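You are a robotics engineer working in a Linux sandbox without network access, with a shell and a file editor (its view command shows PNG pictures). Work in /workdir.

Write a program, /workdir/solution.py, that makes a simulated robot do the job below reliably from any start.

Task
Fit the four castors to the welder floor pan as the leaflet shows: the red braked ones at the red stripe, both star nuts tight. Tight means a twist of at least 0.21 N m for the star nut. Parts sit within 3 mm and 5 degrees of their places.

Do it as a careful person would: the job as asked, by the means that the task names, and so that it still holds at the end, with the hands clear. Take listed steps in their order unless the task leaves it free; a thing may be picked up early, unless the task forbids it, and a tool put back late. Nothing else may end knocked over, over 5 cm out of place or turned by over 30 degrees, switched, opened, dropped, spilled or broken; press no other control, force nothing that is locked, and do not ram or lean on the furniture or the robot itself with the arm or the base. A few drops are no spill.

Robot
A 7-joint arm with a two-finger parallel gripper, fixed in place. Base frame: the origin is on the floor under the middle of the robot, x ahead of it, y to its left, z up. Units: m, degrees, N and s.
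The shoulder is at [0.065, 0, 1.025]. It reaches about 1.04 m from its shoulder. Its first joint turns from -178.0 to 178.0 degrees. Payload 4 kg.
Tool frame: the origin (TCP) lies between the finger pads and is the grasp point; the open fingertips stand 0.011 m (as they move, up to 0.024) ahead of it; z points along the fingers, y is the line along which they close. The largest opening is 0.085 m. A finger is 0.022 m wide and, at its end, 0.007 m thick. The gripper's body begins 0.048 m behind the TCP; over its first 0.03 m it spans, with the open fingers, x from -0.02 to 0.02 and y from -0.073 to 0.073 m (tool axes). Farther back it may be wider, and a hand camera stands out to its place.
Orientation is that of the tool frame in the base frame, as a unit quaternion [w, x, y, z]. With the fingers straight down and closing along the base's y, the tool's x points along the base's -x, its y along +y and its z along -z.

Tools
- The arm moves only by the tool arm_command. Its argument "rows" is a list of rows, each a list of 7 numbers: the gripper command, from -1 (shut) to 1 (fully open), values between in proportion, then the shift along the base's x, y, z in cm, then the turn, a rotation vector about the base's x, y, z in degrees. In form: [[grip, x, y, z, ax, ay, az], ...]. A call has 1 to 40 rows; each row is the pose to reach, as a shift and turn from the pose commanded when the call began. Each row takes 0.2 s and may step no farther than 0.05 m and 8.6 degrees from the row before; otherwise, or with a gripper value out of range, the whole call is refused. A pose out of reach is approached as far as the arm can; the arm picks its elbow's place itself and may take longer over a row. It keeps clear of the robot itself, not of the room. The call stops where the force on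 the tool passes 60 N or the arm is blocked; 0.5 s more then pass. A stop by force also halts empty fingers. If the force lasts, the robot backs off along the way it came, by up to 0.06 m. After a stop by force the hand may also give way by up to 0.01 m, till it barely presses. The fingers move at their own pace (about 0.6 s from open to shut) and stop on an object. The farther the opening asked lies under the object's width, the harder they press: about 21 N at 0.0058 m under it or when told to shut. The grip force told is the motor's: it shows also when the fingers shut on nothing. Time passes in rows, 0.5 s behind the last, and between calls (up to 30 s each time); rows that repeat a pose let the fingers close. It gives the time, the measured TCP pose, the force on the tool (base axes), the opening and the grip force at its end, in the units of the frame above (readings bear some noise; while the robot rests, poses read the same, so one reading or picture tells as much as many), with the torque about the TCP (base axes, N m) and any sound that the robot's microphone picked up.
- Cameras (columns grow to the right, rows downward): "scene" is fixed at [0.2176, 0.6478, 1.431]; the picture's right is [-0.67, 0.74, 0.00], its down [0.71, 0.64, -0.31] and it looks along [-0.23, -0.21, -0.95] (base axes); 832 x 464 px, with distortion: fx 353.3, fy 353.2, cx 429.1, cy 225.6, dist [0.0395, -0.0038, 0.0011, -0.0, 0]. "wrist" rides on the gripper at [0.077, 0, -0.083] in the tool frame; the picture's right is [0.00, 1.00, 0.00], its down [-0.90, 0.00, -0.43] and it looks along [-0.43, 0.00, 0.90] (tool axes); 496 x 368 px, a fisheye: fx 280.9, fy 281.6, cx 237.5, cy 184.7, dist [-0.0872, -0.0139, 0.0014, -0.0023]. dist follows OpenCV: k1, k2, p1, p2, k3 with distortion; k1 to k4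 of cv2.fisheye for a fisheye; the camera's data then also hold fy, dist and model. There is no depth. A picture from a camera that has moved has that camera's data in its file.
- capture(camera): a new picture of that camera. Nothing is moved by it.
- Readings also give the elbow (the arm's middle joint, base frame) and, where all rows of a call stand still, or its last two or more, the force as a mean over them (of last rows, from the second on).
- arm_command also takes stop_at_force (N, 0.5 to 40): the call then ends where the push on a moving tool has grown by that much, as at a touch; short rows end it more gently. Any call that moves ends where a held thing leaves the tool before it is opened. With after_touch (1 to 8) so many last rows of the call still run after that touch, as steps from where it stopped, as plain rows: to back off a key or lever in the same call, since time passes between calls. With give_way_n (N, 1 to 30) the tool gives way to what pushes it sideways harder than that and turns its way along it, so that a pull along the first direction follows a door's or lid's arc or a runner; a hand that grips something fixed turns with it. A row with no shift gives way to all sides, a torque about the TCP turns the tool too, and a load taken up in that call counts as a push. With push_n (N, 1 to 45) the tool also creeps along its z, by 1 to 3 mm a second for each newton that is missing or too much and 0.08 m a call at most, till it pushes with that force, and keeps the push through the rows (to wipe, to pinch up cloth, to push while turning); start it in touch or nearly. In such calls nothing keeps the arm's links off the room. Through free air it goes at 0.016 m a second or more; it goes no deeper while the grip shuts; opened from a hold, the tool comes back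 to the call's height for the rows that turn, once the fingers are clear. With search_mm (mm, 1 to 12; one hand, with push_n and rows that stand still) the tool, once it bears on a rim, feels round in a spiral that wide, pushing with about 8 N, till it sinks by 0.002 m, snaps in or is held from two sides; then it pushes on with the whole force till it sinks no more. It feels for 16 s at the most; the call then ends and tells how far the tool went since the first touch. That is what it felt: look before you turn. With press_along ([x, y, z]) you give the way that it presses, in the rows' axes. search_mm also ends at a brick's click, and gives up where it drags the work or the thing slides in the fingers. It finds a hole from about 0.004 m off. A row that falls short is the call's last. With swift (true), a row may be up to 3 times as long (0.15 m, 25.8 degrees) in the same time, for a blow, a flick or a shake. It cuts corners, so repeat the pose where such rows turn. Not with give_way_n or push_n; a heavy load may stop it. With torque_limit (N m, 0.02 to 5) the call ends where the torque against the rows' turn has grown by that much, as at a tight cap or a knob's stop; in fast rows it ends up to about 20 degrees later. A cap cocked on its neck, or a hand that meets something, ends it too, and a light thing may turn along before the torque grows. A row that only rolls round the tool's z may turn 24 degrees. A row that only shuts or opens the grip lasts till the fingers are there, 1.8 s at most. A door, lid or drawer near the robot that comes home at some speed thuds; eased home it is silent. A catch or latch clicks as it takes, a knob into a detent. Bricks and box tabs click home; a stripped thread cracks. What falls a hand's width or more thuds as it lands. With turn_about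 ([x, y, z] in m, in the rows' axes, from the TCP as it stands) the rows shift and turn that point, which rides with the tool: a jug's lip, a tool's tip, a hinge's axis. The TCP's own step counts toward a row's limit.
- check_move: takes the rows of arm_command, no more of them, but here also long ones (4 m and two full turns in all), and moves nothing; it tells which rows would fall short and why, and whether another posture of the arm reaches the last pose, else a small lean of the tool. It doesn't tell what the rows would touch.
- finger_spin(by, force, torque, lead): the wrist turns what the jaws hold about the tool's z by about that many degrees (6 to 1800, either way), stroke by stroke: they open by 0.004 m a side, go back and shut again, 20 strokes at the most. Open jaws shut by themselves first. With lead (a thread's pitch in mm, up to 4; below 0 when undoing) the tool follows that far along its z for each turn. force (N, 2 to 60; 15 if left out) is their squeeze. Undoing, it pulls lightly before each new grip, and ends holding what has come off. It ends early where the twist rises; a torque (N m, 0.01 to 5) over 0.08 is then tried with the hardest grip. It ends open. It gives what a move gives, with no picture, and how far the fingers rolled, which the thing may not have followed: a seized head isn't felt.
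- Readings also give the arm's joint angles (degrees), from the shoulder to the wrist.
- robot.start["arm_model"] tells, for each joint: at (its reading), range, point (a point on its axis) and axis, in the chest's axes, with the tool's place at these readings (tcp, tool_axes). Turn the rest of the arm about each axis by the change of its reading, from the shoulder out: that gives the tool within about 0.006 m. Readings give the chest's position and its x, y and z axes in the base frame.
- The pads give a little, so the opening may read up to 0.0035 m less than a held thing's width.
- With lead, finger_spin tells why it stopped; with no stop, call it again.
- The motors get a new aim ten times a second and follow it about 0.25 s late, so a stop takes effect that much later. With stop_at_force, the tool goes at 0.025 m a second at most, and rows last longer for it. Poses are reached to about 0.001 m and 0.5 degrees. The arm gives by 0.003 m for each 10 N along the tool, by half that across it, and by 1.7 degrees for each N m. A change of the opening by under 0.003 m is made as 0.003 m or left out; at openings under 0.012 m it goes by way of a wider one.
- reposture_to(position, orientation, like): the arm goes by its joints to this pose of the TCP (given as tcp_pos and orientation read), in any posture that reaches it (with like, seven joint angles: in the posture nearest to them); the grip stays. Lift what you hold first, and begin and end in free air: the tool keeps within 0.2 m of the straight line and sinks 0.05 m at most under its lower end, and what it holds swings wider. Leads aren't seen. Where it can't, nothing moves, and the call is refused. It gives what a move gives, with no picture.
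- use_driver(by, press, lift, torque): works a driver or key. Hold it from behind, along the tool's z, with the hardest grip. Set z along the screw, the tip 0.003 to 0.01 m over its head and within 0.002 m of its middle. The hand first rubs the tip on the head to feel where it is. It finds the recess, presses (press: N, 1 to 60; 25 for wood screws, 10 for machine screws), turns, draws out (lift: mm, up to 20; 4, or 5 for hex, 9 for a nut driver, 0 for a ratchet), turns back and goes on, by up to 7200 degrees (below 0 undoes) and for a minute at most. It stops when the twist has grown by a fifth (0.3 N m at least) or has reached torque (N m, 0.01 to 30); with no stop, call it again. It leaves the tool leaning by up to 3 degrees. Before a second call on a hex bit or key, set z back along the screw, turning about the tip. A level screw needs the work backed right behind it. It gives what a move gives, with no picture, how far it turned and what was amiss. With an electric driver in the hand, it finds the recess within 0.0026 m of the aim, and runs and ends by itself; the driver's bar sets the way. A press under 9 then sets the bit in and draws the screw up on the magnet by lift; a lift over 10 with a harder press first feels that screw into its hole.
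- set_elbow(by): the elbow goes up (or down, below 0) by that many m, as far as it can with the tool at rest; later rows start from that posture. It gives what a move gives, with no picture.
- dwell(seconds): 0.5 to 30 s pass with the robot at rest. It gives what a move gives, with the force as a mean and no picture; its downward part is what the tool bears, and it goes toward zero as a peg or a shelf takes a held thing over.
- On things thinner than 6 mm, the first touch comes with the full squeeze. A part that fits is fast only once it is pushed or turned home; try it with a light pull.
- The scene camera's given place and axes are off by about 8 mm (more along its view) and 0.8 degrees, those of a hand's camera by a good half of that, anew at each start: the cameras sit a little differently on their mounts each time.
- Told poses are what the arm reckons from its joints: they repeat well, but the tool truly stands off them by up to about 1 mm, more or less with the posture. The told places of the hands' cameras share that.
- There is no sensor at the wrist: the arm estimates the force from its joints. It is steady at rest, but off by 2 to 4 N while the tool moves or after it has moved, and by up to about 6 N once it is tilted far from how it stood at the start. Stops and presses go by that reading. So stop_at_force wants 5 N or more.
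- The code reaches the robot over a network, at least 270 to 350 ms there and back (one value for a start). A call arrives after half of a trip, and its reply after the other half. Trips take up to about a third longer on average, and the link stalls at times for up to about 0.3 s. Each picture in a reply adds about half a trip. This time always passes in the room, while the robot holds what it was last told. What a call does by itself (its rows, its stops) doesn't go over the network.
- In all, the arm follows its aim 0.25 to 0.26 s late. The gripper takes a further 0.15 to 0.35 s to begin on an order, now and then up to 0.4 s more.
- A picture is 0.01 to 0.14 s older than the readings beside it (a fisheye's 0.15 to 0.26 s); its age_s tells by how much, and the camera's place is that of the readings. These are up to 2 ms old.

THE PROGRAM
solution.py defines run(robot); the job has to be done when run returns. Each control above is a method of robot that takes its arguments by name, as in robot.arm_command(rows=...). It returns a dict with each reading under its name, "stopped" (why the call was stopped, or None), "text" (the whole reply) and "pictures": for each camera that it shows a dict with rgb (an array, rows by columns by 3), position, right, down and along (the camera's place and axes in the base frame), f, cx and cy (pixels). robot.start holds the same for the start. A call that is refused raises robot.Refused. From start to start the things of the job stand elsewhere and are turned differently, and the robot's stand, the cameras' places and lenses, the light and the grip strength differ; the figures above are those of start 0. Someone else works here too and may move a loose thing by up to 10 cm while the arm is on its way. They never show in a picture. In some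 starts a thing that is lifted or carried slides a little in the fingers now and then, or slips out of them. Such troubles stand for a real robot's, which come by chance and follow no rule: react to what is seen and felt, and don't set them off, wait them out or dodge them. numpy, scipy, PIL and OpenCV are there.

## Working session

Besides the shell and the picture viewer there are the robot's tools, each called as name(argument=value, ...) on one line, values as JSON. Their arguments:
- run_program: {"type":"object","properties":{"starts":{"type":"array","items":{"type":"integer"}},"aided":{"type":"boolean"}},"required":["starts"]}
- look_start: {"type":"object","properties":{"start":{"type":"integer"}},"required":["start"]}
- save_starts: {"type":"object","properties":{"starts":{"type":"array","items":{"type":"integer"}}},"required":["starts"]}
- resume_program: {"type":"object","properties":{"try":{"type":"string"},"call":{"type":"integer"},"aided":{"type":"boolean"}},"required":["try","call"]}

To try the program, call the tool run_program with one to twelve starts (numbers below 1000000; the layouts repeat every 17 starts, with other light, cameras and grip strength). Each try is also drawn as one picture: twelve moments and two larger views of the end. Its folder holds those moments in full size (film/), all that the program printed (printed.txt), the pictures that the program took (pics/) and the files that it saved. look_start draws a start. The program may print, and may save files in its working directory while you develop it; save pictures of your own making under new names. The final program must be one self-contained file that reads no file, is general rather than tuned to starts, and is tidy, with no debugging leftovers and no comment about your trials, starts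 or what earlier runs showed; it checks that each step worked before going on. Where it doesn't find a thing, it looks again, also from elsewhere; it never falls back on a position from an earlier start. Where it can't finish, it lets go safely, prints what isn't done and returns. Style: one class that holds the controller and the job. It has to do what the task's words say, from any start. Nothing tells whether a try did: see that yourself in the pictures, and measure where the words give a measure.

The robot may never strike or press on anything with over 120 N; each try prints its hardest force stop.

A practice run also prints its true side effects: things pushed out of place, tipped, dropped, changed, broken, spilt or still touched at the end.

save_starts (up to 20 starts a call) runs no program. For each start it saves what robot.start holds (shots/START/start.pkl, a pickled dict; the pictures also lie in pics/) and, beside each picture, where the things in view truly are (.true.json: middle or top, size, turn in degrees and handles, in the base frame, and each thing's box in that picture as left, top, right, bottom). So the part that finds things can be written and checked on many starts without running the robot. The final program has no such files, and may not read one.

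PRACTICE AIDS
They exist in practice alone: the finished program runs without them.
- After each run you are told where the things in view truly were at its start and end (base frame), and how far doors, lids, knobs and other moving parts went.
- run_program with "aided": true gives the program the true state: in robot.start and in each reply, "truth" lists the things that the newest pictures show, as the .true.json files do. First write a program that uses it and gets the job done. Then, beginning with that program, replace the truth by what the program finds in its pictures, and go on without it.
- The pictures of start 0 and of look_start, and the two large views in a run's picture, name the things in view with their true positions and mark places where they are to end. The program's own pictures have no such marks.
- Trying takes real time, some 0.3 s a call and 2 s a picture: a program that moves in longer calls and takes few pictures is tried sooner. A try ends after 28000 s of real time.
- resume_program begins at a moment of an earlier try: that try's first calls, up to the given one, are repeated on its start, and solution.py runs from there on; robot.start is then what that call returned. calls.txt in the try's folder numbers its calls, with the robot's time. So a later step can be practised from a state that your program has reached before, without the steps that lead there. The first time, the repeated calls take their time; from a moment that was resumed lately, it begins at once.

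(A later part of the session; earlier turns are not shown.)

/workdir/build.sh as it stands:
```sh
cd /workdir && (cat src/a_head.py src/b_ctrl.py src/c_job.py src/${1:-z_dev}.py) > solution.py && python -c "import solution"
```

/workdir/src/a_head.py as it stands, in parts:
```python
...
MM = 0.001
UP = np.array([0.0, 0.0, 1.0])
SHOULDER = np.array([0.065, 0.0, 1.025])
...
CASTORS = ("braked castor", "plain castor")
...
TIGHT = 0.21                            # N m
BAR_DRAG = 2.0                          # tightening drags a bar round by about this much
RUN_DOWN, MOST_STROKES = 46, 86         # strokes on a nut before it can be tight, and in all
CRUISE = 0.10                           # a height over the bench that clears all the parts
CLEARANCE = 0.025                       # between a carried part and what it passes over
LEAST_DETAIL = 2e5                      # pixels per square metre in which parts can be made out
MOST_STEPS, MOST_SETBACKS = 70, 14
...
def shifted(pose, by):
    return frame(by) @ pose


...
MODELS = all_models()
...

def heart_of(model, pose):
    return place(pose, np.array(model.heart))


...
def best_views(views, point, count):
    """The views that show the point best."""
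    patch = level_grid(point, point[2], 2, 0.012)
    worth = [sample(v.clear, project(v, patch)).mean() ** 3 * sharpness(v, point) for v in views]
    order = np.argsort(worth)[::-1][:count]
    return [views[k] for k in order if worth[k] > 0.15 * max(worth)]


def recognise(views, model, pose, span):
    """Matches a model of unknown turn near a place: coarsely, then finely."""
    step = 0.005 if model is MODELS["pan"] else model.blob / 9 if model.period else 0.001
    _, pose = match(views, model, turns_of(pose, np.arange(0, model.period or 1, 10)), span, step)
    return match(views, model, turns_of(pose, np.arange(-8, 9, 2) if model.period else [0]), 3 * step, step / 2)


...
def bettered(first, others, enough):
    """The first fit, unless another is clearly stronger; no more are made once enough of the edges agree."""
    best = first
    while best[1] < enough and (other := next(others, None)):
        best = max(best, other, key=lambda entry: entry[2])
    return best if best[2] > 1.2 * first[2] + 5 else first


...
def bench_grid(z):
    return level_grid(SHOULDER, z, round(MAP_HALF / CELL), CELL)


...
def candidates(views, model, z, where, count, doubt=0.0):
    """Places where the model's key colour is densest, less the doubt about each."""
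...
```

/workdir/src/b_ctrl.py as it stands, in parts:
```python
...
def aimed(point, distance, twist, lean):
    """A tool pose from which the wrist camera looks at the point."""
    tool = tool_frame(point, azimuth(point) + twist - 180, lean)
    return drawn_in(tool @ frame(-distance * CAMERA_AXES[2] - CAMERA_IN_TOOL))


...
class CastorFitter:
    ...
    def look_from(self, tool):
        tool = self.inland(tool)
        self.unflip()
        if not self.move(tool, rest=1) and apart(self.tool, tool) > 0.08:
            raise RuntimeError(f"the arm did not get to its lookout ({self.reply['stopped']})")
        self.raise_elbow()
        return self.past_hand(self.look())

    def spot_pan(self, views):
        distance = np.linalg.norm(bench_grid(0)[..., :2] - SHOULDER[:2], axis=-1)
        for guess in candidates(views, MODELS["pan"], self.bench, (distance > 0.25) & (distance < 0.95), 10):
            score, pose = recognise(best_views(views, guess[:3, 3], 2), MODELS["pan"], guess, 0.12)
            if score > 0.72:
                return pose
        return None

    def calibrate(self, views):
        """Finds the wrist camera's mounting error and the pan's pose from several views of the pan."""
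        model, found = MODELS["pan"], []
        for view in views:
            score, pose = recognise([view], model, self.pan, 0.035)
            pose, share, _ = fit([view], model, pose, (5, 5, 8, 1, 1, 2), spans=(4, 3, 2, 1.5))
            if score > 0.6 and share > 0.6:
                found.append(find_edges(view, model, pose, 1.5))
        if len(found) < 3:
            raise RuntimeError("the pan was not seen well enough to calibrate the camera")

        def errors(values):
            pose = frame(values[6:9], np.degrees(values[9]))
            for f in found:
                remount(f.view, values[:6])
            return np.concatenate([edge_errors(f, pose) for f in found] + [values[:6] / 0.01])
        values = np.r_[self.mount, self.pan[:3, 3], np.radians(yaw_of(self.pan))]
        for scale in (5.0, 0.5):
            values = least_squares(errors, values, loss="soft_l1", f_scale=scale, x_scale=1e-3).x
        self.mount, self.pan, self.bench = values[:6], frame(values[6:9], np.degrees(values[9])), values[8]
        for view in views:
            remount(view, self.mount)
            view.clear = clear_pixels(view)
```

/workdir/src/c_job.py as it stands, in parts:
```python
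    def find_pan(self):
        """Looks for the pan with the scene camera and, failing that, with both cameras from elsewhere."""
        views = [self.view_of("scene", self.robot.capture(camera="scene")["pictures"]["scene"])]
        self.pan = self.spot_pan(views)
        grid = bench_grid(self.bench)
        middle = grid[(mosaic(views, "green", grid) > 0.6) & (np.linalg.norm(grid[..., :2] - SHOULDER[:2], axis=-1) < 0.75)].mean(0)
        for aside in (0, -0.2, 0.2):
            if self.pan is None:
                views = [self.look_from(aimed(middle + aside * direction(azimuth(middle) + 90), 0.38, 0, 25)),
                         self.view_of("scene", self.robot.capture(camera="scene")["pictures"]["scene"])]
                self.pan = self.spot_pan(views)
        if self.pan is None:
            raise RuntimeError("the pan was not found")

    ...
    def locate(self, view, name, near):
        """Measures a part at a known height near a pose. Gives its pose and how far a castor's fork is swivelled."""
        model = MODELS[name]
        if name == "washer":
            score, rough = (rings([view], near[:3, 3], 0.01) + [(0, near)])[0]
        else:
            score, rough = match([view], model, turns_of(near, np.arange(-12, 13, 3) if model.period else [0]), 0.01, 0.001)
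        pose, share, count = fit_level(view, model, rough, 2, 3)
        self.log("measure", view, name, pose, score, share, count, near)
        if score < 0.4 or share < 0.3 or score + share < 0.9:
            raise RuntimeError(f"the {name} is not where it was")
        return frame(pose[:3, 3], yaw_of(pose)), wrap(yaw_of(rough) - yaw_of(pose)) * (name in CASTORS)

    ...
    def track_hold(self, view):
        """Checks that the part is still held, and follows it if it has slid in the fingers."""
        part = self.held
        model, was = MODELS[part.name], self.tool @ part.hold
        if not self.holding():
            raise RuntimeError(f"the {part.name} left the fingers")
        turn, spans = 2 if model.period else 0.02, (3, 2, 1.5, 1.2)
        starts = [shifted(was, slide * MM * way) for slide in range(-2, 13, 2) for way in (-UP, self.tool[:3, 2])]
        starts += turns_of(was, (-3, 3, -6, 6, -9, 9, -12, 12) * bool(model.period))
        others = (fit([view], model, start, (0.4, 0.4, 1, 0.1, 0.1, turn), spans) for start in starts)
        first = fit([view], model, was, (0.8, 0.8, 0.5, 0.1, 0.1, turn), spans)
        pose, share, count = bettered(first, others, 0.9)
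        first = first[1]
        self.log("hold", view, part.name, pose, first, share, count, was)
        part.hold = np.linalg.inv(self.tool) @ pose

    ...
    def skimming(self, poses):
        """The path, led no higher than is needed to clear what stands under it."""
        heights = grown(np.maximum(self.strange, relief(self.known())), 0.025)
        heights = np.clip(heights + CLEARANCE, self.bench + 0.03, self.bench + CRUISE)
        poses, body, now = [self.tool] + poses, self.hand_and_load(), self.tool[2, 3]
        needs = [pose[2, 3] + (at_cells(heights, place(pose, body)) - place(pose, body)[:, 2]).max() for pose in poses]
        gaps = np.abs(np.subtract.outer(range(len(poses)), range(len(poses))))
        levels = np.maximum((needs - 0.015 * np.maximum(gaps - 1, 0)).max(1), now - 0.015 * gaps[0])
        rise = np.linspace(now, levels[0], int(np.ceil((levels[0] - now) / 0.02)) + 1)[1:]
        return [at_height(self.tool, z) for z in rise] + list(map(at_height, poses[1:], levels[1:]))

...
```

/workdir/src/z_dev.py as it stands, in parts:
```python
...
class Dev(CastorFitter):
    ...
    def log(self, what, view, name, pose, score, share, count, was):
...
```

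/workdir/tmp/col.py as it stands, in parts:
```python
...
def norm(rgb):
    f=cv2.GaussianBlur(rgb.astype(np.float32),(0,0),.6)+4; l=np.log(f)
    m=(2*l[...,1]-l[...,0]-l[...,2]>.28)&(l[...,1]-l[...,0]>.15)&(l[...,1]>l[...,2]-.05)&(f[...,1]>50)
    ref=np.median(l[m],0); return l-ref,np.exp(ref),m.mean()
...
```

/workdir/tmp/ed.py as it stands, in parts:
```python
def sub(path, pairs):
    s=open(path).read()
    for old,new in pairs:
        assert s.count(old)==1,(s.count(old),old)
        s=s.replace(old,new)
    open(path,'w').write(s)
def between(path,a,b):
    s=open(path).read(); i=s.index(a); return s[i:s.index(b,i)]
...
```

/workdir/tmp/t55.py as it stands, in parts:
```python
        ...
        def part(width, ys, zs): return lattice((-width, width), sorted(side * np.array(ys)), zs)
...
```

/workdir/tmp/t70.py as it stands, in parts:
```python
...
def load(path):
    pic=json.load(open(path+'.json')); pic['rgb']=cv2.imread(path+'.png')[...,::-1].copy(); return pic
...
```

```bash
cd /workdir && python - <<'E'
import pickle,glob
for s in (71,64):
  fs=sorted(glob.glob(f'runs/034_start{s}/v*.pkl'))
  for f in fs[-32:]:
    d=pickle.load(open(f,'rb'))
    n=[x for x in d['truth'] if x['name']=='star nut']
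    if d['what']=='sits' and d['name']=='star nut': print(s,f[-8:],d['what'],n)
E
grep -n "t1[0-9][0-9][0-9] " runs/034_start71/log.txt | sed 's/ n [0-9.]* / /' | cut -c1-70 | awk 'NR%2==0' | head -30; grep -c . runs/034_start71/calls.txt
```

```text
71 v080.pkl sits [{'name': 'star nut', 'centre': [0.529, 0.477, 0.785], 'size': [0.028, 0.028, 0.013], 'yaw': -23.0, 'tilt': 0, 'foot_top_z': [0.779, 0.792]}, {'name': 'star nut', 'centre': [0.391, 0.307, 0.736], 'size': [0.028, 0.028, 0.013], 'yaw': -101.0, 'tilt': 0, 'foot_top_z': [0.73, 0.743]}]
71 v091.pkl sits [{'name': 'star nut', 'centre': [0.529, 0.477, 0.778], 'size': [0.028, 0.028, 0.013], 'yaw': -54.0, 'tilt': 0, 'foot_top_z': [0.771, 0.784]}, {'name': 'star nut', 'centre': [0.391, 0.307, 0.736], 'size': [0.028, 0.028, 0.013], 'yaw': -101.0, 'tilt': 0, 'foot_top_z': [0.73, 0.743]}]
71 v099.pkl sits [{'name': 'star nut', 'centre': [0.529, 0.477, 0.778], 'size': [0.028, 0.028, 0.013], 'yaw': -54.0, 'tilt': 0, 'foot_top_z': [0.771, 0.784]}, {'name': 'star nut', 'centre': [0.47, 0.647, 0.785], 'size': [0.028, 0.028, 0.013], 'yaw': -52.0, 'tilt': 0, 'foot_top_z': [0.779, 0.792]}]
71 v110.pkl sits [{'name': 'star nut', 'centre': [0.529, 0.477, 0.778], 'size': [0.028, 0.028, 0.013], 'yaw': -53.0, 'tilt': 0, 'foot_top_z': [0.771, 0.784]}, {'name': 'star nut', 'centre': [0.47, 0.647, 0.778], 'size': [0.028, 0.028, 0.013], 'yaw': -83.0, 'tilt': 0, 'foot_top_z': [0.771, 0.784]}]
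64 v078.pkl sits [{'name': 'star nut', 'centre': [0.158, 0.49, 0.736], 'size': [0.028, 0.028, 0.013], 'yaw': -52.0, 'tilt': 0, 'foot_top_z': [0.73, 0.743]}, {'name': 'star nut', 'centre': [0.459, 0.491, 0.785], 'size': [0.028, 0.028, 0.013], 'yaw': -108.0, 'tilt': 0, 'foot_top_z': [0.779, 0.792]}]
64 v088.pkl sits [{'name': 'star nut', 'centre': [0.158, 0.49, 0.736], 'size': [0.028, 0.028, 0.013], 'yaw': -52.0, 'tilt': 0, 'foot_top_z': [0.73, 0.743]}, {'name': 'star nut', 'centre': [0.46, 0.49, 0.778], 'size': [0.028, 0.028, 0.013], 'yaw': -170.0, 'tilt': 0, 'foot_top_z': [0.771, 0.784]}]
64 v096.pkl sits [{'name': 'star nut', 'centre': [0.34, 0.625, 0.785], 'size': [0.028, 0.028, 0.013], 'yaw': -8.0, 'tilt': 0, 'foot_top_z': [0.779, 0.792]}, {'name': 'star nut', 'centre': [0.46, 0.491, 0.778], 'size': [0.028, 0.028, 0.013], 'yaw': -170.0, 'tilt': 0, 'foot_top_z': [0.771, 0.784]}]
64 v106.pkl sits [{'name': 'star nut', 'centre': [0.341, 0.625, 0.778], 'size': [0.028, 0.028, 0.013], 'yaw': -71.0, 'tilt': 0, 'foot_top_z': [0.771, 0.784]}, {'name': 'star nut', 'centre': [0.46, 0.491, 0.778], 'size': [0.028, 0.028, 0.013], 'yaw': -170.0, 'tilt': 0, 'foot_top_z': [0.771, 0.784]}]
113:  88 t1067 pan pan sc 0.725 sh 0.98 d [-0.3 -0.1 -0.2] -0.0 err [2
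117:  90 t1137 pan pan sc 0.827 sh 0.98 d [-0.2  0.4 -0.5] -0.1 err [1
120:  92 t1145 measure star n sc 0.781 sh 0.98 d [ 0.   0.1 -0. ] -0.0
122:  94 t1163 hold star n sc 0.734 sh 0.73 d [0.1 0.1 0.1] 0.0 err [1
124:  96 t1168 hold star n sc 0.734 sh 0.73 d [ 0.  -0.   0.1] 0.0 err
127:  98 t1184 pan pan sc 0.832 sh 0.93 d [-0.3 -0.  -0.1] 0.0 err [0.
130:  100 t1222 pan pan sc 0.686 sh 0.91 d [ 0.1 -0.4 -0.2] 0.0 err [1
132:  102 t1299 pan pan sc 0.708 sh 0.94 d [-0.1  0.2  0.3] 0.0 err [1
134:  104 t1376 pan pan sc 0.695 sh 0.93 d [ 0.2 -0.2 -0. ] 0.0 err [2
136:  106 t1453 pan pan sc 0.704 sh 0.95 d [-0.1 -0.   0.1] 0.1 err [1
138:  108 t1526 pan pan sc 0.697 sh 0.94 d [ 0.4 -0.   0.3] 0.0 err [1
142:  110 t1563 sits star n sc 0.775 sh 0.84 d [ 0.   0.2 -0. ] -0.0 e
690
```

```bash
cd /workdir && cat > tmp/t73.py <<'E'
import pickle,glob,re,sys,numpy as np
for run in sorted(sum((glob.glob(f'/workdir/runs/{r}_start*') for r in sys.argv[1:]),[])):
    try: log=open(run+'/log.txt').read()
    except Exception: continue
    felts=[[float(x) for x in m.split()] for m in re.findall(r'TURNED \d+ \[(.*?)\]',log,re.S)]
    seen=[]; first={}
    for f in sorted(glob.glob(run+'/v*.pkl'))[-45:]:
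        d=pickle.load(open(f,'rb'))
        if d['what']=='sits' and d['name']=='star nut' and d['truth']:
            n=min((x for x in d['truth'] if x['name']=='star nut'),key=lambda x:np.linalg.norm(np.array(x['centre'][:2])-d['pose'][:2,3]))
            p=[x for x in d['truth'] if x['name']=='welder floor pan']
            key=round(float((np.linalg.inv(d['pan'])@d['pose'])[0,3]),1)
            y=n['yaw']-(p[0]['yaw'] if p else 0)
            if n['centre'][2]>0.782: first[key]=y
            elif key in first: seen.append((first[key]-y+90)%360-90)
    for t,f in zip(seen,felts): print(run.split('/')[-1],'over',t,'last',f[3:][-9:])
E
python tmp/t73.py 034 028 027 | sort -k3 -n | cut -c1-110
```

```text
034_start71 over 31.0 last [0.07, 0.07, 0.1, 0.24, 0.2, 0.0, 0.04, 0.13, 0.29]
034_start71 over 31.0 last [0.18, 0.2, 0.16, 0.04, 0.13, 0.23, 0.19, 0.22, 0.27]
028_start63 over 32.0 last [0.01, 0.14, 0.37, 0.03, 0.09, 0.12, 0.25]
028_start63 over 32.0 last [0.06, 0.17, 0.14, 0.22, 0.25]
028_start69 over 34.0 last [-0.02, 0.12, 0.22, 0.16, 0.18, 0.32]
028_start69 over 34.0 last [0.04, 0.13, 0.23, 0.24]
028_start65 over 35.0 last [-0.03, 0.15, 0.3, 0.27]
028_start65 over 35.0 last [0.09, 0.14, 0.17, -0.06, 0.07, 0.2, 0.22, 0.16, 0.25]
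034_start68 over 36.0 last [-0.02, 0.15, 0.28, 0.27]
028_start68 over 37.0 last [0.03, 0.15, 0.39, 0.25]
034_start73 over 37.0 last [0.0, 0.03, 0.42, 0.22]
028_start68 over 38.0 last [0.05, 0.17, 0.2, 0.2, 0.17, 0.3, 0.28]
034_start68 over 38.0 last [-0.07, 0.01, 0.28, 0.16, 0.21, 0.29]
034_start73 over 39.0 last [-0.03, 0.12, 0.29, -0.06, 0.11, 0.16, 0.24]
034_start62 over 40.0 last [-0.01, 0.07, 0.21, 0.42, 0.37]
028_start62 over 41.0 last [0.03, 0.16, 0.2, 0.29, 0.31]
034_start62 over 41.0 last [-0.01, 0.16, 0.27, 0.26]
028_start62 over 42.0 last [0.03, 0.14, 0.14, 0.35, 0.35]
028_start70 over 42.0 last [0.03, 0.09, 0.22, 0.19, 0.15, 0.31]
028_start70 over 44.0 last [0.02, 0.16, 0.19, 0.24, 0.17, 0.29]
034_start60 over 45.0 last [0.12, 0.24, 0.42]
034_start67 over 51.0 last [0.01, 0.11, 0.23, 0.45]
034_start75 over 54.0 last [-0.01, 0.11, 0.4, 0.32]
034_start66 over 55.0 last [-0.03, 0.16, 0.33, 0.33]
034_start72 over 55.0 last [0.0, 0.17, 0.4, 0.3]
028_start66 over 56.0 last [-0.03, 0.04, 0.31, 0.44]
034_start66 over 56.0 last [-0.06, 0.2, 0.42, 0.49]
034_start67 over 56.0 last [-0.01, 0.11, 0.38, 0.16, 0.28]
034_start72 over 57.0 last [0.04, 0.17, 0.27, 0.32]
028_start66 over 58.0 last [0.06, 0.13, 0.03, 0.43, -0.03, 0.25]
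034_start75 over 58.0 last [0.06, 0.2, 0.35, 0.4]
028_start60 over 59.0 last [0.05, 0.09, 0.39, 0.32]
034_start74 over 59.0 last [0.01, 0.18, 0.41, 0.3]
028_start60 over 60.0 last [0.17, 0.13, 0.34, 0.62]
028_start61 over 60.0 last [-0.01, -0.13, 0.28, 0.67]
028_start61 over 60.0 last [0.03, 0.15, 0.35, 0.48]
034_start60 over 61.0 last [0.07, 0.16, 0.43, 0.28]
034_start74 over 61.0 last [-0.05, 0.09, 0.44, 0.43]
034_start64 over 62.0 last [0.02, 0.11, 0.33, 0.22]
034_start120 over 63.0 last [-0.03, 0.18, 0.43, 0.61]
034_start120 over 63.0 last [0.06, 0.05, 0.49, 0.49]
034_start64 over 63.0 last [0.0, 0.07, 0.31, 0.42]
```

```bash
cd /workdir && grep " 8[678] t" runs/034_start71/log.txt | cut -c1-40; awk '$3=="s" && $4=="capture" && $2>1000 && $2<1080' runs/034_start71/calls.txt; grep " 8[3-8] t" runs/034_start64/log.txt | cut -c1-40;  awk '$4=="capture" && $2>900 && $2<1100' runs/034_start64/calls.txt
cat > tmp/exp4.py <<'E'
import numpy as np
def run(robot):
    OPEN=-0.07
    def yaw():
        t=robot.capture(camera="wrist")["truth"]; t=t["things"] if isinstance(t,dict) else t
        n=[x for x in t if x["name"]=="star nut"]
        return min(n,key=lambda x:np.linalg.norm(np.array(x["centre"])-tcp))["yaw"] if n else None
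    def go(grip,*turns):
        return robot.arm_command(rows=[[grip,0,0,0,0,0,a] for a in turns])
    r=go(OPEN,0,0,0); tcp=np.array(r["tcp_pos"])
    print("rest",[round(go(OPEN,0,0)["ft_torque"][2],2) for _ in range(8)], yaw())
    for k in range(12):
        go(OPEN,7.5,15,22.5,30,37.5,45,45)
        r=go(-1,0,0,0,0); out=[]
        if k<5:
            r=go(-1,-7.5,-15,-22.5,-30,-37.5,-45); out.append((r["ft_torque"][2],yaw(),r["opening"]))
        else:
            out.append((r["ft_torque"][2],yaw(),r["opening"]))
            for j in range(9):
                r=go(-1,-5,-5); out.append((r["ft_torque"][2],yaw(),r["opening"]))
        g=r["grip_force"]
        r=go(OPEN,0); r=go(OPEN,0,0)
        print(k,"grip",g,"open",round(r["ft_torque"][2],2),yaw(),"|"," ".join(f"{-t if False else t:.2f}/{y:.0f}/{o*1000:.1f}" for t,y,o in out))
E
cp tmp/exp4.py solution.py
```

```text
  86 t991 pan pan sc 0.722 sh 0.98 n 246
  87 t1029 pan pan sc 0.716 sh 0.98 n 24
  88 t1067 pan pan sc 0.725 sh 0.98 n 24
486 1029.0 s capture
499 1067.0 s capture
  83 t958 pan pan sc 0.592 sh 0.96 n 174
  84 t997 pan pan sc 0.592 sh 0.95 n 174
  85 t1035 pan pan sc 0.585 sh 0.96 n 17
  86 t1074 pan pan sc 0.588 sh 0.95 n 17
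  87 t1094 pan pan sc 0.754 sh 0.97 n 23
  88 t1094 sits star n sc 0.718 sh 0.80 
424 919.9 s capture
437 958.5 s capture
450 997.4 s capture
463 1035.5 s capture
476 1073.8 s capture
484 1094.7 s capture
```

resume_program(try="034_start71", call=486, aided=true)

```text
start 71: the program ran to its end; ended at 1250 s after 213 calls; force stops 0; side effects: none; picture: runs/035_start71/film.png
truly, at the start (base frame, m): welder floor pan middle [0.5, 0.562, 0.756], turned -71.0 degrees; braked castor middle [0.59, 0.35, 0.732], turned 117.0 degrees; braked castor middle [0.259, 0.683, 0.732], turned -141.0 degrees; clamp bar middle [0.167, 0.596, 0.739], turned 7.0 degrees; wide washer middle [0.276, 0.502, 0.746], turned -42.0 degrees; plain castor middle [0.339, 0.76, 0.732], turned 167.0 degrees; plain castor middle [0.66, 0.253, 0.732], turned 76.0 degrees; clamp bar middle [0.547, 0.211, 0.739], turned 27.0 degrees; wide washer middle [0.319, 0.463, 0.746], turned -42.0 degrees; star nut middle [0.37, 0.406, 0.736], turned -44.0 degrees; star nut middle [0.391, 0.307, 0.736], turned -101.0 degrees; plain castor wheel middle [0.663, 0.267, 0.771], turned to -0.0 degrees (shut 0.0, open 360.0); plain castor fork middle [0.661, 0.258, 0.752], turned to 0.0 degrees (shut 0.0, open 360.0); braked castor wheel middle [0.584, 0.363, 0.771], turned to -0.0 degrees (shut 0.0, open 360.0); braked castor fork middle [0.588, 0.355, 0.752], turned to 0.0 degrees (shut 0.0, open 360.0)
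truly, at the end (base frame, m): welder floor pan middle [0.499, 0.562, 0.756], turned -71.0 degrees; braked castor middle [0.533, 0.668, 0.752], turned 19.0 degrees; braked castor middle [0.408, 0.626, 0.752], turned -161.0 degrees; clamp bar middle [0.528, 0.477, 0.76], turned -72.0 degrees; plain castor middle [0.591, 0.498, 0.752], turned 19.0 degrees; plain castor middle [0.466, 0.456, 0.752], turned -161.0 degrees; clamp bar middle [0.471, 0.648, 0.761], turned 111.0 degrees; wide washer middle [0.47, 0.647, 0.77], turned -21.0 degrees; star nut middle [0.528, 0.477, 0.778], turned -56.0 degrees; star nut middle [0.391, 0.307, 0.736], turned -101.0 degrees; plain castor fork middle [0.596, 0.5, 0.772], turned to 0.8 degrees (shut 0.0, open 360.0); plain castor fork middle [0.461, 0.454, 0.772], turned to 0.3 degrees (shut 0.0, open 360.0); plain castor wheel middle [0.604, 0.503, 0.791], turned to -0.3 degrees (shut 0.0, open 360.0); plain castor wheel middle [0.453, 0.451, 0.791], turned to -0.8 degrees (shut 0.0, open 360.0); braked castor fork middle [0.538, 0.67, 0.772], turned to -0.4 degrees (shut 0.0, open 360.0); braked castor fork middle [0.403, 0.625, 0.772], turned to 0.5 degrees (shut 0.0, open 360.0)
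truly, parts that move: plain castor wheel turns from 0 (shut) to 360 (open) degrees: -0 at the start, -0.3 to 20.9 on the way, -0.1 at the end; plain castor fork turns from 0 (shut) to 360 (open) degrees: 0 at the start, -0.2 to 0 on the way, -0 at the end; braked castor wheel turns from 0 (shut) to 360 (open) degrees: -0 at the start, -0.1 to 0.7 on the way, 0.7 at the end; braked castor fork turns from 0 (shut) to 360 (open) degrees: 0 at the start, -0.9 to 0.7 on the way, -0.4 at the end; braked castor wheel turns from 0 (shut) to 360 (open) degrees: -0 at the start, -0 to -0 on the way, -0 at the end; braked castor pedal turns from 0 (shut) to 24 (open) degrees: -0 at the start, -0 to -0 on the way, -0 at the end; braked castor wheel turns from 0 (shut) to 360 (open) degrees: -0 at the start, -0 to -0 on the way, -0 at the end; braked castor pedal turns from 0 (shut) to 24 (open) degrees: -0 at the start, -0 to -0 on the way, -0 at the end
rest [0.0, 0.0, 0.01, 0.0, 0.0, 0.0, 0.0, 0.01] -69.0
0 grip 21.8 open 0.05 -114.0 | 0.05/-113/27.2
1 grip 21.8 open -0.05 -159.0 | -0.05/-159/28.0
2 grip 21.9 open 0.05 156.0 | 0.00/157/27.2
3 grip 22.0 open 0.08 112.0 | 0.01/112/28.0
4 grip 21.3 open 0.09 67.0 | 0.04/67/27.2
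5 grip 21.5 open -0.04 22.0 | 0.06/67/28.0 0.04/62/28.0 -0.05/57/28.0 0.00/52/28.0 -0.01/47/28.0 -0.03/42/28.0 0.06/37/28.0 -0.05/32/28.0 -0.09/27/28.0 -0.05/22/28.0
6 grip 21.8 open -0.03 -22.0 | -0.01/22/27.2 0.07/17/27.2 0.05/12/27.2 0.01/7/27.2 0.11/2/27.2 0.03/-3/27.2 0.00/-7/27.2 0.09/-12/27.2 0.09/-17/27.2 0.22/-22/27.2
7 grip 22.5 open -0.06 -49.0 | -0.03/-22/28.0 0.07/-27/28.0 0.08/-28/28.0 0.00/-28/27.5 0.05/-28/27.2 0.14/-32/27.2 0.21/-36/27.2 0.15/-40/27.2 0.20/-44/27.2 0.19/-49/27.2
8 grip 22.3 open -0.05 -54.0 | 0.03/-49/28.0 0.05/-49/27.5 0.03/-49/27.2 0.29/-49/27.2 0.37/-53/27.2 0.22/-53/27.5 0.07/-54/28.0 0.16/-54/28.0 0.06/-54/27.5 0.05/-54/27.2
9 grip 21.4 open 0.01 -55.0 | 0.01/-54/28.0 0.13/-54/28.0 0.12/-54/27.5 0.08/-54/27.2 0.13/-54/27.2 0.08/-54/27.5 0.00/-54/28.0 0.01/-55/28.0 -0.03/-55/27.5 0.02/-55/27.2
10 grip 21.9 open 0.08 -55.0 | 0.06/-55/28.0 0.16/-55/28.0 0.06/-55/27.5 0.02/-55/27.2 0.27/-55/27.2 0.20/-55/27.5 0.24/-55/28.0 0.25/-55/28.0 0.13/-55/27.5 0.09/-55/27.2
11 grip 21.9 open -0.08 -56.0 | 0.14/-55/28.0 0.13/-55/28.0 0.04/-56/27.5 -0.05/-55/27.2 0.24/-56/27.2 0.35/-56/27.5 0.10/-56/28.0 0.14/-56/28.0 -0.01/-56/27.5 -0.08/-56/27.5
```

resume_program(try="034_start64", call=463, aided=true)

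```text
start 64: the program ran to its end; ended at 1260 s after 213 calls; force stops 0; side effects: none; picture: runs/036_start64/film.png
truly, at the start (base frame, m): welder floor pan middle [0.399, 0.557, 0.756], turned -48.0 degrees; braked castor middle [0.519, 0.277, 0.732], turned -17.0 degrees; braked castor middle [0.188, 0.602, 0.732], turned 142.0 degrees; clamp bar middle [0.083, 0.63, 0.739], turned -155.0 degrees; wide washer middle [0.236, 0.427, 0.746], turned -37.0 degrees; plain castor middle [0.234, 0.717, 0.732], turned -23.0 degrees; plain castor middle [0.669, 0.506, 0.732], turned -23.0 degrees; clamp bar middle [0.429, 0.19, 0.739], turned 81.0 degrees; wide washer middle [0.282, 0.392, 0.746], turned -37.0 degrees; star nut middle [0.158, 0.49, 0.736], turned -52.0 degrees; star nut middle [0.426, 0.344, 0.736], turned -155.0 degrees; braked castor wheel middle [0.532, 0.273, 0.771], turned to -0.0 degrees (shut 0.0, open 360.0); braked castor fork middle [0.523, 0.276, 0.752], turned to 0.0 degrees (shut 0.0, open 360.0); washer rest middle [0.259, 0.409, 0.737], turned -37.0 degrees; plain castor wheel middle [0.682, 0.5, 0.771], turned to -0.0 degrees (shut 0.0, open 360.0); plain castor fork middle [0.673, 0.504, 0.752], turned to 0.0 degrees (shut 0.0, open 360.0)
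truly, at the end (base frame, m): welder floor pan middle [0.4, 0.558, 0.756], turned -49.0 degrees; braked castor middle [0.389, 0.669, 0.752], turned 41.0 degrees; braked castor middle [0.291, 0.582, 0.752], turned -139.0 degrees; clamp bar middle [0.459, 0.49, 0.76], turned 129.0 degrees; plain castor middle [0.41, 0.447, 0.752], turned -139.0 degrees; plain castor middle [0.509, 0.534, 0.752], turned 42.0 degrees; clamp bar middle [0.34, 0.626, 0.761], turned 134.0 degrees; wide washer middle [0.34, 0.625, 0.77], turned -48.0 degrees; star nut middle [0.158, 0.49, 0.736], turned -52.0 degrees; star nut middle [0.459, 0.49, 0.778], turned -176.0 degrees; plain castor fork middle [0.406, 0.444, 0.772], turned to -0.5 degrees (shut 0.0, open 360.0); plain castor fork middle [0.512, 0.537, 0.772], turned to 2.1 degrees (shut 0.0, open 360.0); plain castor wheel middle [0.399, 0.438, 0.791], turned to -1.7 degrees (shut 0.0, open 360.0); plain castor wheel middle [0.519, 0.543, 0.791], turned to -38.3 degrees (shut 0.0, open 360.0); braked castor fork middle [0.393, 0.672, 0.772], turned to -0.8 degrees (shut 0.0, open 360.0); braked castor fork middle [0.287, 0.579, 0.772], turned to -0.2 degrees (shut 0.0, open 360.0)
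truly, parts that move: braked castor wheel turns from 0 (shut) to 360 (open) degrees: -0 at the start, -0.2 to 0.2 on the way, 0.1 at the end; braked castor fork turns from 0 (shut) to 360 (open) degrees: 0 at the start, -1.2 to 0.4 on the way, -0.8 at the end; plain castor wheel turns from 0 (shut) to 360 (open) degrees: -0 at the start, -0.6 to 0.1 on the way, -0.6 at the end; plain castor fork turns from 0 (shut) to 360 (open) degrees: 0 at the start, -0.3 to 0.9 on the way, -0.3 at the end; braked castor wheel turns from 0 (shut) to 360 (open) degrees: -0 at the start, -0 to -0 on the way, -0 at the end; braked castor fork turns from 0 (shut) to 360 (open) degrees: 0 at the start, 0 to 0 on the way, 0 at the end; braked castor wheel turns from 0 (shut) to 360 (open) degrees: -0 at the start, -0 to -0 on the way, -0 at the end; braked castor fork turns from 0 (shut) to 360 (open) degrees: 0 at the start, 0 to 0 on the way, 0 at the end
rest [-0.17, -0.18, -0.17, -0.18, -0.18, -0.18, -0.17, -0.18] -152.0
0 grip 41.4 open -0.11 163.0 | -0.13/163/27.3
1 grip 41.8 open -0.17 118.0 | -0.20/118/27.9
2 grip 42.2 open 0.02 73.0 | 0.00/73/27.3
3 grip 42.0 open -0.2 28.0 | -0.17/28/27.9
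4 grip 41.2 open -0.08 -17.0 | -0.05/-17/27.3
5 grip 42.0 open -0.06 -62.0 | 0.07/-17/27.9 -0.02/-22/27.9 -0.19/-27/27.9 -0.21/-32/27.9 -0.12/-37/27.9 -0.10/-42/27.9 -0.09/-47/27.9 -0.09/-52/27.9 0.24/-57/27.9 -0.04/-62/27.9
6 grip 41.8 open -0.14 -107.0 | -0.04/-62/27.3 -0.08/-67/27.3 -0.12/-72/27.3 -0.09/-77/27.3 -0.03/-82/27.3 -0.01/-87/27.3 0.01/-92/27.3 -0.05/-97/27.3 -0.18/-102/27.3 -0.04/-107/27.3
7 grip 42.1 open -0.16 -146.0 | -0.31/-107/27.9 -0.14/-111/27.9 0.08/-116/27.9 -0.03/-121/27.9 0.12/-126/27.9 0.04/-131/27.9 0.06/-136/27.9 0.19/-141/27.9 0.19/-145/27.9 0.10/-146/27.6
8 grip 41.5 open -0.21 -165.0 | 0.03/-146/27.6 0.27/-150/27.6 0.23/-155/27.6 0.11/-160/27.6 0.29/-163/27.6 0.28/-164/27.9 0.25/-164/27.9 0.05/-165/27.6 -0.11/-165/27.3 0.22/-165/27.3
9 grip 41.6 open -0.06 -172.0 | -0.39/-165/27.9 0.26/-165/27.6 -0.01/-165/27.6 0.33/-165/27.3 0.47/-167/27.3 0.32/-171/27.6 0.36/-171/27.6 0.31/-172/27.9 0.15/-172/27.9 0.03/-172/27.6
10 grip 41.6 open -0.12 -174.0 | -0.17/-172/27.6 0.08/-172/27.9 0.24/-172/27.9 -0.09/-173/27.6 0.15/-173/27.3 0.35/-173/27.3 0.41/-173/27.6 0.24/-174/27.9 0.17/-174/27.9 -0.02/-174/27.6
11 grip 41.9 open -0.3 -176.0 | -0.12/-174/27.6 0.53/-174/27.9 0.20/-175/27.9 0.06/-175/27.6 -0.01/-175/27.3 0.20/-175/27.3 0.28/-176/27.6 0.14/-176/27.6 0.21/-176/27.9 -0.05/-176/27.9
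```

```bash
cd /workdir && cat > tmp/t74.py <<'E'
import pickle,glob,sys,numpy as np
def wrap(a,p): return (a+p/2)%p-p/2
for run in sorted(sum((glob.glob(f'/workdir/runs/{r}_start*') for r in sys.argv[1:]),[])):
    rows=[]
    for f in sorted(glob.glob(run+'/v*.pkl'))[-45:]:
        d=pickle.load(open(f,'rb'))
        if d['what']=='sits' and d['name']=='star nut' and d['truth']:
            near=lambda n:min((x for x in d['truth'] if x['name']==n),key=lambda x:np.linalg.norm(np.array(x['centre'][:2])-d['pose'][:2,3]),default=None)
            b,p,n=near('clamp bar'),near('welder floor pan'),near('star nut')
            if b and p: rows.append(('down' if n['centre'][2]<0.782 else 'up',wrap(b['yaw']-p['yaw'],180)))
    print(run.split('/')[-1],rows)
E
python tmp/t74.py 034; grep -h "sits clamp" runs/034*/log.txt runs/028*/log.txt | sed 's/.*\] \(.*\) err.*/\1/' | sort -n | tr '\n' ' '; echo; grep -h " hold [bp]" runs/034*/log.txt | awk '{print $8}' | sort -n | head -24 | tr '\n' ' '
```

```text
034_start120 [('up', 2.0), ('down', 1.0), ('up', 2.0), ('down', 1.0)]
034_start60 [('up', 2.0), ('down', 1.0), ('up', 2.0), ('down', 1.0)]
034_start62 [('up', 2.0), ('down', 2.0), ('up', 2.0), ('down', 1.0)]
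034_start64 [('up', 2.0), ('down', 1.0), ('up', 2.0), ('down', 1.0)]
034_start66 [('up', 2.0), ('down', 1.0), ('up', 1.0), ('down', 1.0)]
034_start67 [('up', 1.0), ('down', 1.0), ('up', 2.0), ('down', 1.0)]
034_start68 [('up', 2.0), ('down', 1.0), ('up', 2.0), ('down', 2.0)]
034_start71 [('up', 2.0), ('down', 1.0), ('up', 2.0), ('down', 1.0)]
034_start72 [('up', 2.0), ('down', 1.0), ('up', 2.0), ('down', 1.0)]
034_start73 [('up', 2.0), ('down', 2.0), ('up', 3.0), ('down', 2.0)]
034_start74 [('up', 2.0), ('down', 2.0), ('up', 2.0), ('down', 2.0)]
034_start75 [('up', 2.0), ('down', 2.0), ('up', 3.0), ('down', 2.0)]
-0.4 -0.4 -0.3 -0.3 -0.3 -0.3 -0.3 -0.2 -0.2 -0.1 -0.1 -0.1 -0.1 -0.1 -0.1 -0.1 -0.0 -0.0 -0.0 -0.0 -0.0 0.0 0.0 0.1 0.1 0.1 0.1 0.1 0.1 0.1 0.2 0.2 0.2 0.2 0.2 0.2 0.3 0.3 0.3 0.4 0.4 0.4 0.5 0.5 0.6 0.7 3.0 3.1 4.8 5.2 5.6 5.6 
0.18 0.19 0.20 0.28 0.33 0.34 0.34 0.35 0.36 0.37 0.41 0.44 0.45 0.47 0.50 0.52 0.54 0.55 0.56 0.57 0.58 0.58 0.58 0.59 
```

```bash
cd /workdir && grep -H -B1 -A1 " hold [bp].* sh 0\.[0-4]" runs/034*/log.txt | grep -v "^--" | sed 's/runs.034_start//; s/.log.txt//; s/ n [0-9.]* / /' | cut -c1-100 | grep -v "pan pan"; cat tmp/ed.py; sed -n 1,200p tmp/t58.py | head -50
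```

```text
62-  10 t174 grasp braked sc 0.030 sh 0.65 d [ 0.1 -0.7 -0. ] 0.1 err [-1.4 -0.6 -0.5]
62:  11 t191 hold braked sc 0.353 sh 0.35 d [ 0.2  0.1 -0. ] -0.1 err [-1.4  0.1 -0.6]
62-  18 t247 grasp plain  sc 0.030 sh 0.36 d [-0.4 -0.1 -0. ] -0.1 err [-1.6 -0.4 -0.5]
62:  19 t263 hold plain  sc 0.465 sh 0.47 d [ 0.3 -0.3  0. ] 0.9 err [-0.9 -0.8  0.4]
62:  21 t271 hold plain  sc 0.450 sh 0.45 d [-0.   0.2 -0.1] 0.7 err [-1.   0.1  0.2]
64-  2 t107 grasp braked sc 0.032 sh 0.66 d [-0.4 -0.2  0. ] 0.2 err [-0.9  0.4  1.3]
64:  3 t116 hold braked sc 0.200 sh 0.20 d [ 0.2  0.2 -0. ] 0.2 err [0.1 0.5 4. ]
64:  5 t124 hold braked sc 0.412 sh 0.41 d [ 0.2  0.1 -0. ] 0.4 err [0.2 1.2 3.3]
64-  29 t419 grasp plain  sc 0.051 sh 0.74 d [ 0.6 -0.7 -0. ] 0.2 err [-0.3  1.   0.3]
64:  30 t425 hold plain  sc 0.181 sh 0.18 d [-0.1 -0.7  0.1] -1.2 err [-14.5   2.4   3.8]
64-plain castor cost 0.2 lean 5 twists -40 -9 
66-  10 t149 grasp braked sc 0.050 sh 0.62 d [-0.1 -0.2 -0. ] 0.2 err [-0.1 -1.3  0.5]
66:  11 t161 hold braked sc 0.167 sh 0.37 d [ 0.   0.1 -8. ] 1.3 err [  5.  -10.   -6.2]
66-braked castor cost 0.8 lean 5 twists -95 -30 
66-  29 t311 grasp plain  sc 0.050 sh 0.65 d [ 0.7 -0.3 -0. ] -0.0 err [-0.1 -0.7  0.5]
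66:  30 t330 hold plain  sc 0.337 sh 0.34 d [-0.3  0.4  0.1] 0.2 err [ -7.8 -13.8   2.5]
66-plain castor cost 0.0 lean 0 twists 20 -8 
68-  2 t98 grasp braked sc 0.032 sh 0.52 d [0.1 0.3 0. ] -0.1 err [ 0.  -1.3  1. ]
68:  3 t112 hold braked sc 0.357 sh 0.36 d [-0.1  0.  -0. ] 0.2 err [-0.1 -1.   0.7]
68-  10 t164 grasp braked sc 0.050 sh 0.72 d [-0.5  1.  -0. ] -0.4 err [-0.  -1.2  1. ]
68:  11 t180 hold braked sc 0.138 sh 0.28 d [-0.3  0.3 -7.4] 2.7 err [ 9.   4.1 -4.6]
68-braked castor cost 0.0 lean 0 twists -47 -25 
68:  24 t290 hold plain  sc 0.436 sh 0.44 d [ 0.   0.1 -0.2] -0.4 err [ 0.1 -1.3  0.3]
71-  10 t165 grasp braked sc 0.030 sh 0.70 d [-0.1  0.5 -0. ] 0.2 err [1.4 2.4 2.3]
71:  11 t179 hold braked sc 0.227 sh 0.19 d [-0.1  0.1 -7.8] -0.2 err [ 2.2  2.2 12.6]
71-braked castor cost 3.3 lean 30 twists -46 -43 
71-  29 t335 grasp plain  sc 0.050 sh 0.76 d [ 0.1 -0.  -0. ] 0.5 err [1.5 2.2 2.3]
71:  30 t350 hold plain  sc 0.341 sh 0.34 d [ 0.4  0.  -0. ] -0.2 err [  1.9 -13.3   4.2]
71-plain castor cost 0.8 lean 10 twists 58 -26 
75-  32 t581 grasp plain  sc 0.030 sh 0.65 d [-0.1  0.7 -0. ] 0.4 err [-0.3 -0.7  0.1]
75:  33 t588 hold plain  sc 0.073 sh 0.33 d [-0.1 -0.3  0.5] 15.4 err [ 3.8  7.9 24.2]
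def sub(path, pairs):
    s=open(path).read()
    for old,new in pairs:
        assert s.count(old)==1,(s.count(old),old)
        s=s.replace(old,new)
    open(path,'w').write(s)
def between(path,a,b):
    s=open(path).read(); i=s.index(a); return s[i:s.index(b,i)]
A,B,C='/workdir/src/a_head.py','/workdir/src/b_ctrl.py','/workdir/src/c_job.py'
# part measurement benchmark
from t57 import *
import multiprocessing as mp
DZ={'washer':.001,'clamp bar':.0085,'star nut':.0065}
def one(a):
    p,bias=a; d=pickle.load(open(p,'rb'))
    if d['what']=='pan' or d['what'] not in WHAT or not any(k in d['name'] for k in NAMES): return None
    name=d['name']; t=tr(d,name); v=revive2(d['view'],d['mount']); m=S.MODELS[name]
    f=S.CastorFitter.__new__(S.CastorFitter); got=[]; f.log=lambda *a: got.append(a); ok=True
    if d['what']=='measure':
        try: f.locate(v,name,d['was'])
        except RuntimeError: ok=False
    elif d['what']=='hold':
        f.tool=v.tool; f.opening=v.opening; f.held=S.new_part(name,hold=np.linalg.inv(v.tool)@d['was'],width=v.opening); f.track_hold(v)
    elif d['what']=='grasp':
        pose,share,count=S.fit_level(v,m,d['was'],1.5,2); got.append((0,0,0,pose,0,share,count,0))
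    else:
        f.pan=d['pan']; f.track_pan=lambda v: True; ok=f.sits(v,S.new_part(name,seat=np.linalg.inv(d['pan'])@d['was']))
    _,_,_,pose,score,share,count,_=got[-1]
    def err(pose):
        if t is None: return 99,99,99
        e=(pose[:3,3]+DZ.get(name,.0025)*S.UP-t['centre'])*1000-bias
        return np.hypot(*e[:2]),e[2],(S.wrap(S.yaw_of(pose)-t['yaw'],90) if m.period else 0)
    return p.split('/')[3][1:].replace('_start',':')+':'+p[-7:-4],d['what'],name,ok,score,share,count,*err(pose),*err(d['pose']),t['tilt'] if t else 99
WHAT=sys.argv[1].split(',') if len(sys.argv)>1 else []; NAMES=sys.argv[2].split(',') if len(sys.argv)>2 else ['']
if __name__=='__main__':
    cv2.setNumThreads(1); jobs=[]
    for run in sorted(glob.glob('/workdir/runs/'+(sys.argv[3] if len(sys.argv)>3 else '02[789]')+'_start*')):
        e=[np.array(m.group(1).split(),float) for m in re.finditer(r'pan pan .*err \[(.*)\]',open(run+'/log.txt').read())]
        if e: jobs+=[(p,np.median(e,0)) for p in sorted(glob.glob(run+'/v*.pkl'))]
    R=[r for r in mp.Pool(2).map(one,jobs,8) if r]; pickle.dump(R,open('bench.pkl','wb'))
    for r in R:
        if (not r[3] or r[7]>1.8 or abs(r[9])>2.6 or abs(r[8])>2.2) and not (r[7]>5 and r[10]>5 and not r[3]): print(r[0],r[1],r[2][:5],'OK ' if r[3] else 'REJ','sc%.2f sh%.2f n%.0f | xy %.1f z %.1f yaw %.1f | old %.1f %.1f %.1f tilt %d'%r[4:])
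    for w in WHAT:
        for n in S.ORDER:
            a=np.array([r[4:10] for r in R if r[1]==w and r[2]==n and r[7]<1.8 and abs(r[9])<2.6],float)
            if len(a): print(w,n[:6],len(a),'sh',np.percentile(a[:,1],[0,10,50]).round(2),'n',np.percentile(a[:,2],[0,10,50]).round(),'yaw rms %.1f'%np.sqrt(np.mean(a[:,5]**2)))
```

```bash
cd /workdir && export OMP_NUM_THREADS=1 OPENBLAS_NUM_THREADS=1 && cp -r src tmp/src_034 && sh build.sh && cd tmp && (time python t58.py hold castor 034) 2>&1 | cut -c1-130 | grep -v "^$\|user\|sys" > h_old.txt; cat > e70.py <<'E'
from ed import *
sub(A,[("BAR_DRAG = 2.0 ","BAR_DRAG = 1.0 "),
("CLEARANCE = 0.025                       # between a carried part and what it passes over\n",
 "CLEARANCE = 0.025                       # between a carried part and what it passes over\n"
 "SAG = 0.015                             # a castor can slide this much farther down in the fingers than other parts\n")])
sub(B,[(between(B,"    def spot_pan","    def calibrate"),
'''    def spot_pan(self, views):
        """The score and the pose of the best match for the pan."""
        distance, best = np.linalg.norm(bench_grid(0)[..., :2] - SHOULDER[:2], axis=-1), (0.0, None)
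        for guess in candidates(views, MODELS["pan"], self.bench, (distance > 0.25) & (distance < 0.95), 10):
            if best[0] < 0.7:
                best = max(best, recognise(best_views(views, guess[:3, 3], 2), MODELS["pan"], guess, 0.12), key=score_of)
        return best

''')])
sub(A,[("def heart_of(model, pose):","def score_of(entry):\n    return entry[0]\n\n\ndef heart_of(model, pose):")])
sub(C,[("        self.pan = self.spot_pan(views)\n        grid","        best = self.spot_pan(views)\n        grid"),
("            if self.pan is None:\n                views = [self.look_from(aimed(middle + aside","            if best[0] < 0.68:\n                views = [self.look_from(aimed(middle + aside"),
("                self.pan = self.spot_pan(views)\n        if self.pan is None:\n            raise RuntimeError(\"the pan was not found\")\n",
 "                best = max(best, self.spot_pan(views), key=score_of)\n        if best[0] < 0.55:\n            raise RuntimeError(\"the pan was not found\")\n        self.pan = best[1]\n"),
("if score < 0.4 or share < 0.3 or","if score < 0.3 or share < 0.3 or"),
("        starts = [shifted(was, slide * MM * way) for slide in range(-2, 13, 2) for way in (-UP, self.tool[:3, 2])]\n",
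 "        slides = np.arange(-0.002, 0.013 + SAG * (part.name in CASTORS), 0.002)\n"
 "        starts = [shifted(was, slide * way) for slide in slides for way in (-UP, self.tool[:3, 2])]\n"),
("        heights = np.clip(heights + CLEARANCE, self.bench + 0.03, self.bench + CRUISE)\n",
 "        heights = np.minimum(heights + CLEARANCE, self.bench + CRUISE) + SAG * (self.held.name in CASTORS)\n"
 "        heights = np.maximum(heights, self.bench + 0.03)\n")])
E
python e70.py && cd .. && sh build.sh && cd tmp && (time python t58.py hold castor 034) 2>&1 | cut -c1-130 | grep -v "^$\|user\|sys" > h_new.txt; echo OLD; cat h_old.txt; echo NEW; diff h_old.txt h_new.txt
```

```text
OLD
34:60:030 hold plain OK  sc0.45 sh0.67 n58 | xy 1.0 z -2.5 yaw -0.1 | old 1.0 -2.5 -0.1 tilt 3
34:64:003 hold brake OK  sc0.20 sh0.20 n3 | xy 0.7 z 2.6 yaw 1.2 | old 0.7 2.6 1.2 tilt 0
34:64:030 hold plain OK  sc0.18 sh0.18 n8 | xy 14.1 z 2.4 yaw -1.0 | old 14.1 2.4 -1.0 tilt 22
34:66:003 hold brake OK  sc0.29 sh0.64 n25 | xy 0.7 z -2.4 yaw -0.0 | old 0.7 -2.4 -0.0 tilt 0
34:66:011 hold brake OK  sc0.17 sh0.37 n19 | xy 10.5 z -6.8 yaw 1.7 | old 10.5 -6.8 1.7 tilt 15
34:66:022 hold plain OK  sc0.40 sh0.76 n84 | xy 0.4 z -3.0 yaw -0.4 | old 0.4 -3.0 -0.4 tilt 0
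34:66:024 hold plain OK  sc0.71 sh0.71 n52 | xy 0.9 z -2.7 yaw -0.9 | old 0.9 -2.7 -0.9 tilt 0
34:66:030 hold plain OK  sc0.34 sh0.34 n14 | xy 15.2 z 1.9 yaw 0.2 | old 15.2 1.9 0.2 tilt 22
34:66:033 hold plain OK  sc0.44 sh0.64 n35 | xy 1.1 z -2.9 yaw -2.4 | old 1.1 -2.9 -2.4 tilt 0
34:66:035 hold plain OK  sc0.49 sh0.49 n16 | xy 0.5 z -3.4 yaw -3.1 | old 0.5 -3.4 -3.0 tilt 0
34:68:005 hold brake OK  sc0.44 sh0.66 n17 | xy 0.8 z -3.8 yaw -0.1 | old 0.8 -3.8 -0.1 tilt 2
34:68:011 hold brake OK  sc0.14 sh0.28 n22 | xy 10.5 z -5.8 yaw 2.7 | old 10.5 -5.8 2.7 tilt 15
34:71:011 hold brake OK  sc0.23 sh0.19 n10 | xy 0.8 z 10.2 yaw -0.5 | old 0.8 10.2 -0.5 tilt 1
34:71:030 hold plain OK  sc0.34 sh0.34 n8 | xy 15.3 z 1.8 yaw -0.0 | old 15.3 1.8 -0.0 tilt 22
34:73:027 hold plain OK  sc0.33 sh0.62 n32 | xy 1.5 z -3.9 yaw -0.3 | old 1.5 -3.9 -0.3 tilt 0
34:73:029 hold plain OK  sc0.58 sh0.58 n22 | xy 0.9 z -4.6 yaw -0.4 | old 0.9 -4.6 -0.4 tilt 0
34:74:030 hold plain OK  sc0.20 sh0.80 n8 | xy 0.5 z -2.9 yaw -0.0 | old 0.5 -2.9 -0.0 tilt 0
34:74:032 hold plain OK  sc0.70 sh0.70 n7 | xy 1.0 z -2.7 yaw -0.3 | old 1.0 -2.7 -0.3 tilt 1
34:75:033 hold plain OK  sc0.07 sh0.33 n30 | xy 9.0 z 23.2 yaw -3.3 | old 9.0 23.2 -3.3 tilt 9
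34:75:037 hold plain OK  sc0.39 sh0.58 n64 | xy 7.5 z 20.1 yaw -0.3 | old 7.5 20.1 -0.3 tilt 10
hold braked 49 sh [0.19 0.5  0.73] n [ 3.  9. 43.] yaw rms 0.5
hold plain  51 sh [0.44 0.57 0.74] n [ 7. 20. 51.] yaw rms 0.7
real	2m14.280s
NEW
0a1
> 34:60:011 hold brake OK  sc0.83 sh0.14 n11 | xy 9.6 z -22.2 yaw -0.4 | old 0.6 -0.4 0.1 tilt 0
13d13
< 34:71:011 hold brake OK  sc0.23 sh0.19 n10 | xy 0.8 z 10.2 yaw -0.5 | old 0.8 10.2 -0.5 tilt 1
21c21
< hold braked 49 sh [0.19 0.5  0.73] n [ 3.  9. 43.] yaw rms 0.5
---
> hold braked 48 sh [0.2  0.53 0.73] n [ 3. 12. 46.] yaw rms 0.5
23c23
< real	2m14.280s
---
> real	3m26.140s
```

```bash
cd /workdir/tmp && export OMP_NUM_THREADS=1 OPENBLAS_NUM_THREADS=1 && cat > e71.py <<'E'
from ed import *
sub(A,[("        best = max(best, other, key=lambda entry: entry[2])\n","        if other[1] > 0.6 * first[1] and other[2] > best[2]:\n            best = other\n")])
E
python e71.py && cd .. && sh build.sh && cd tmp && (time python t58.py hold castor 034) 2>&1 | cut -c1-130 | grep -v "^$\|user\|sys" > h_new.txt; diff h_old.txt h_new.txt
```

```text
13d12
< 34:71:011 hold brake OK  sc0.23 sh0.19 n10 | xy 0.8 z 10.2 yaw -0.5 | old 0.8 10.2 -0.5 tilt 1
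21c20
< hold braked 49 sh [0.19 0.5  0.73] n [ 3.  9. 43.] yaw rms 0.5
---
> hold braked 49 sh [0.2  0.54 0.73] n [ 3.  9. 45.] yaw rms 0.5
23c22
< real	2m14.280s
---
> real	3m19.745s
```

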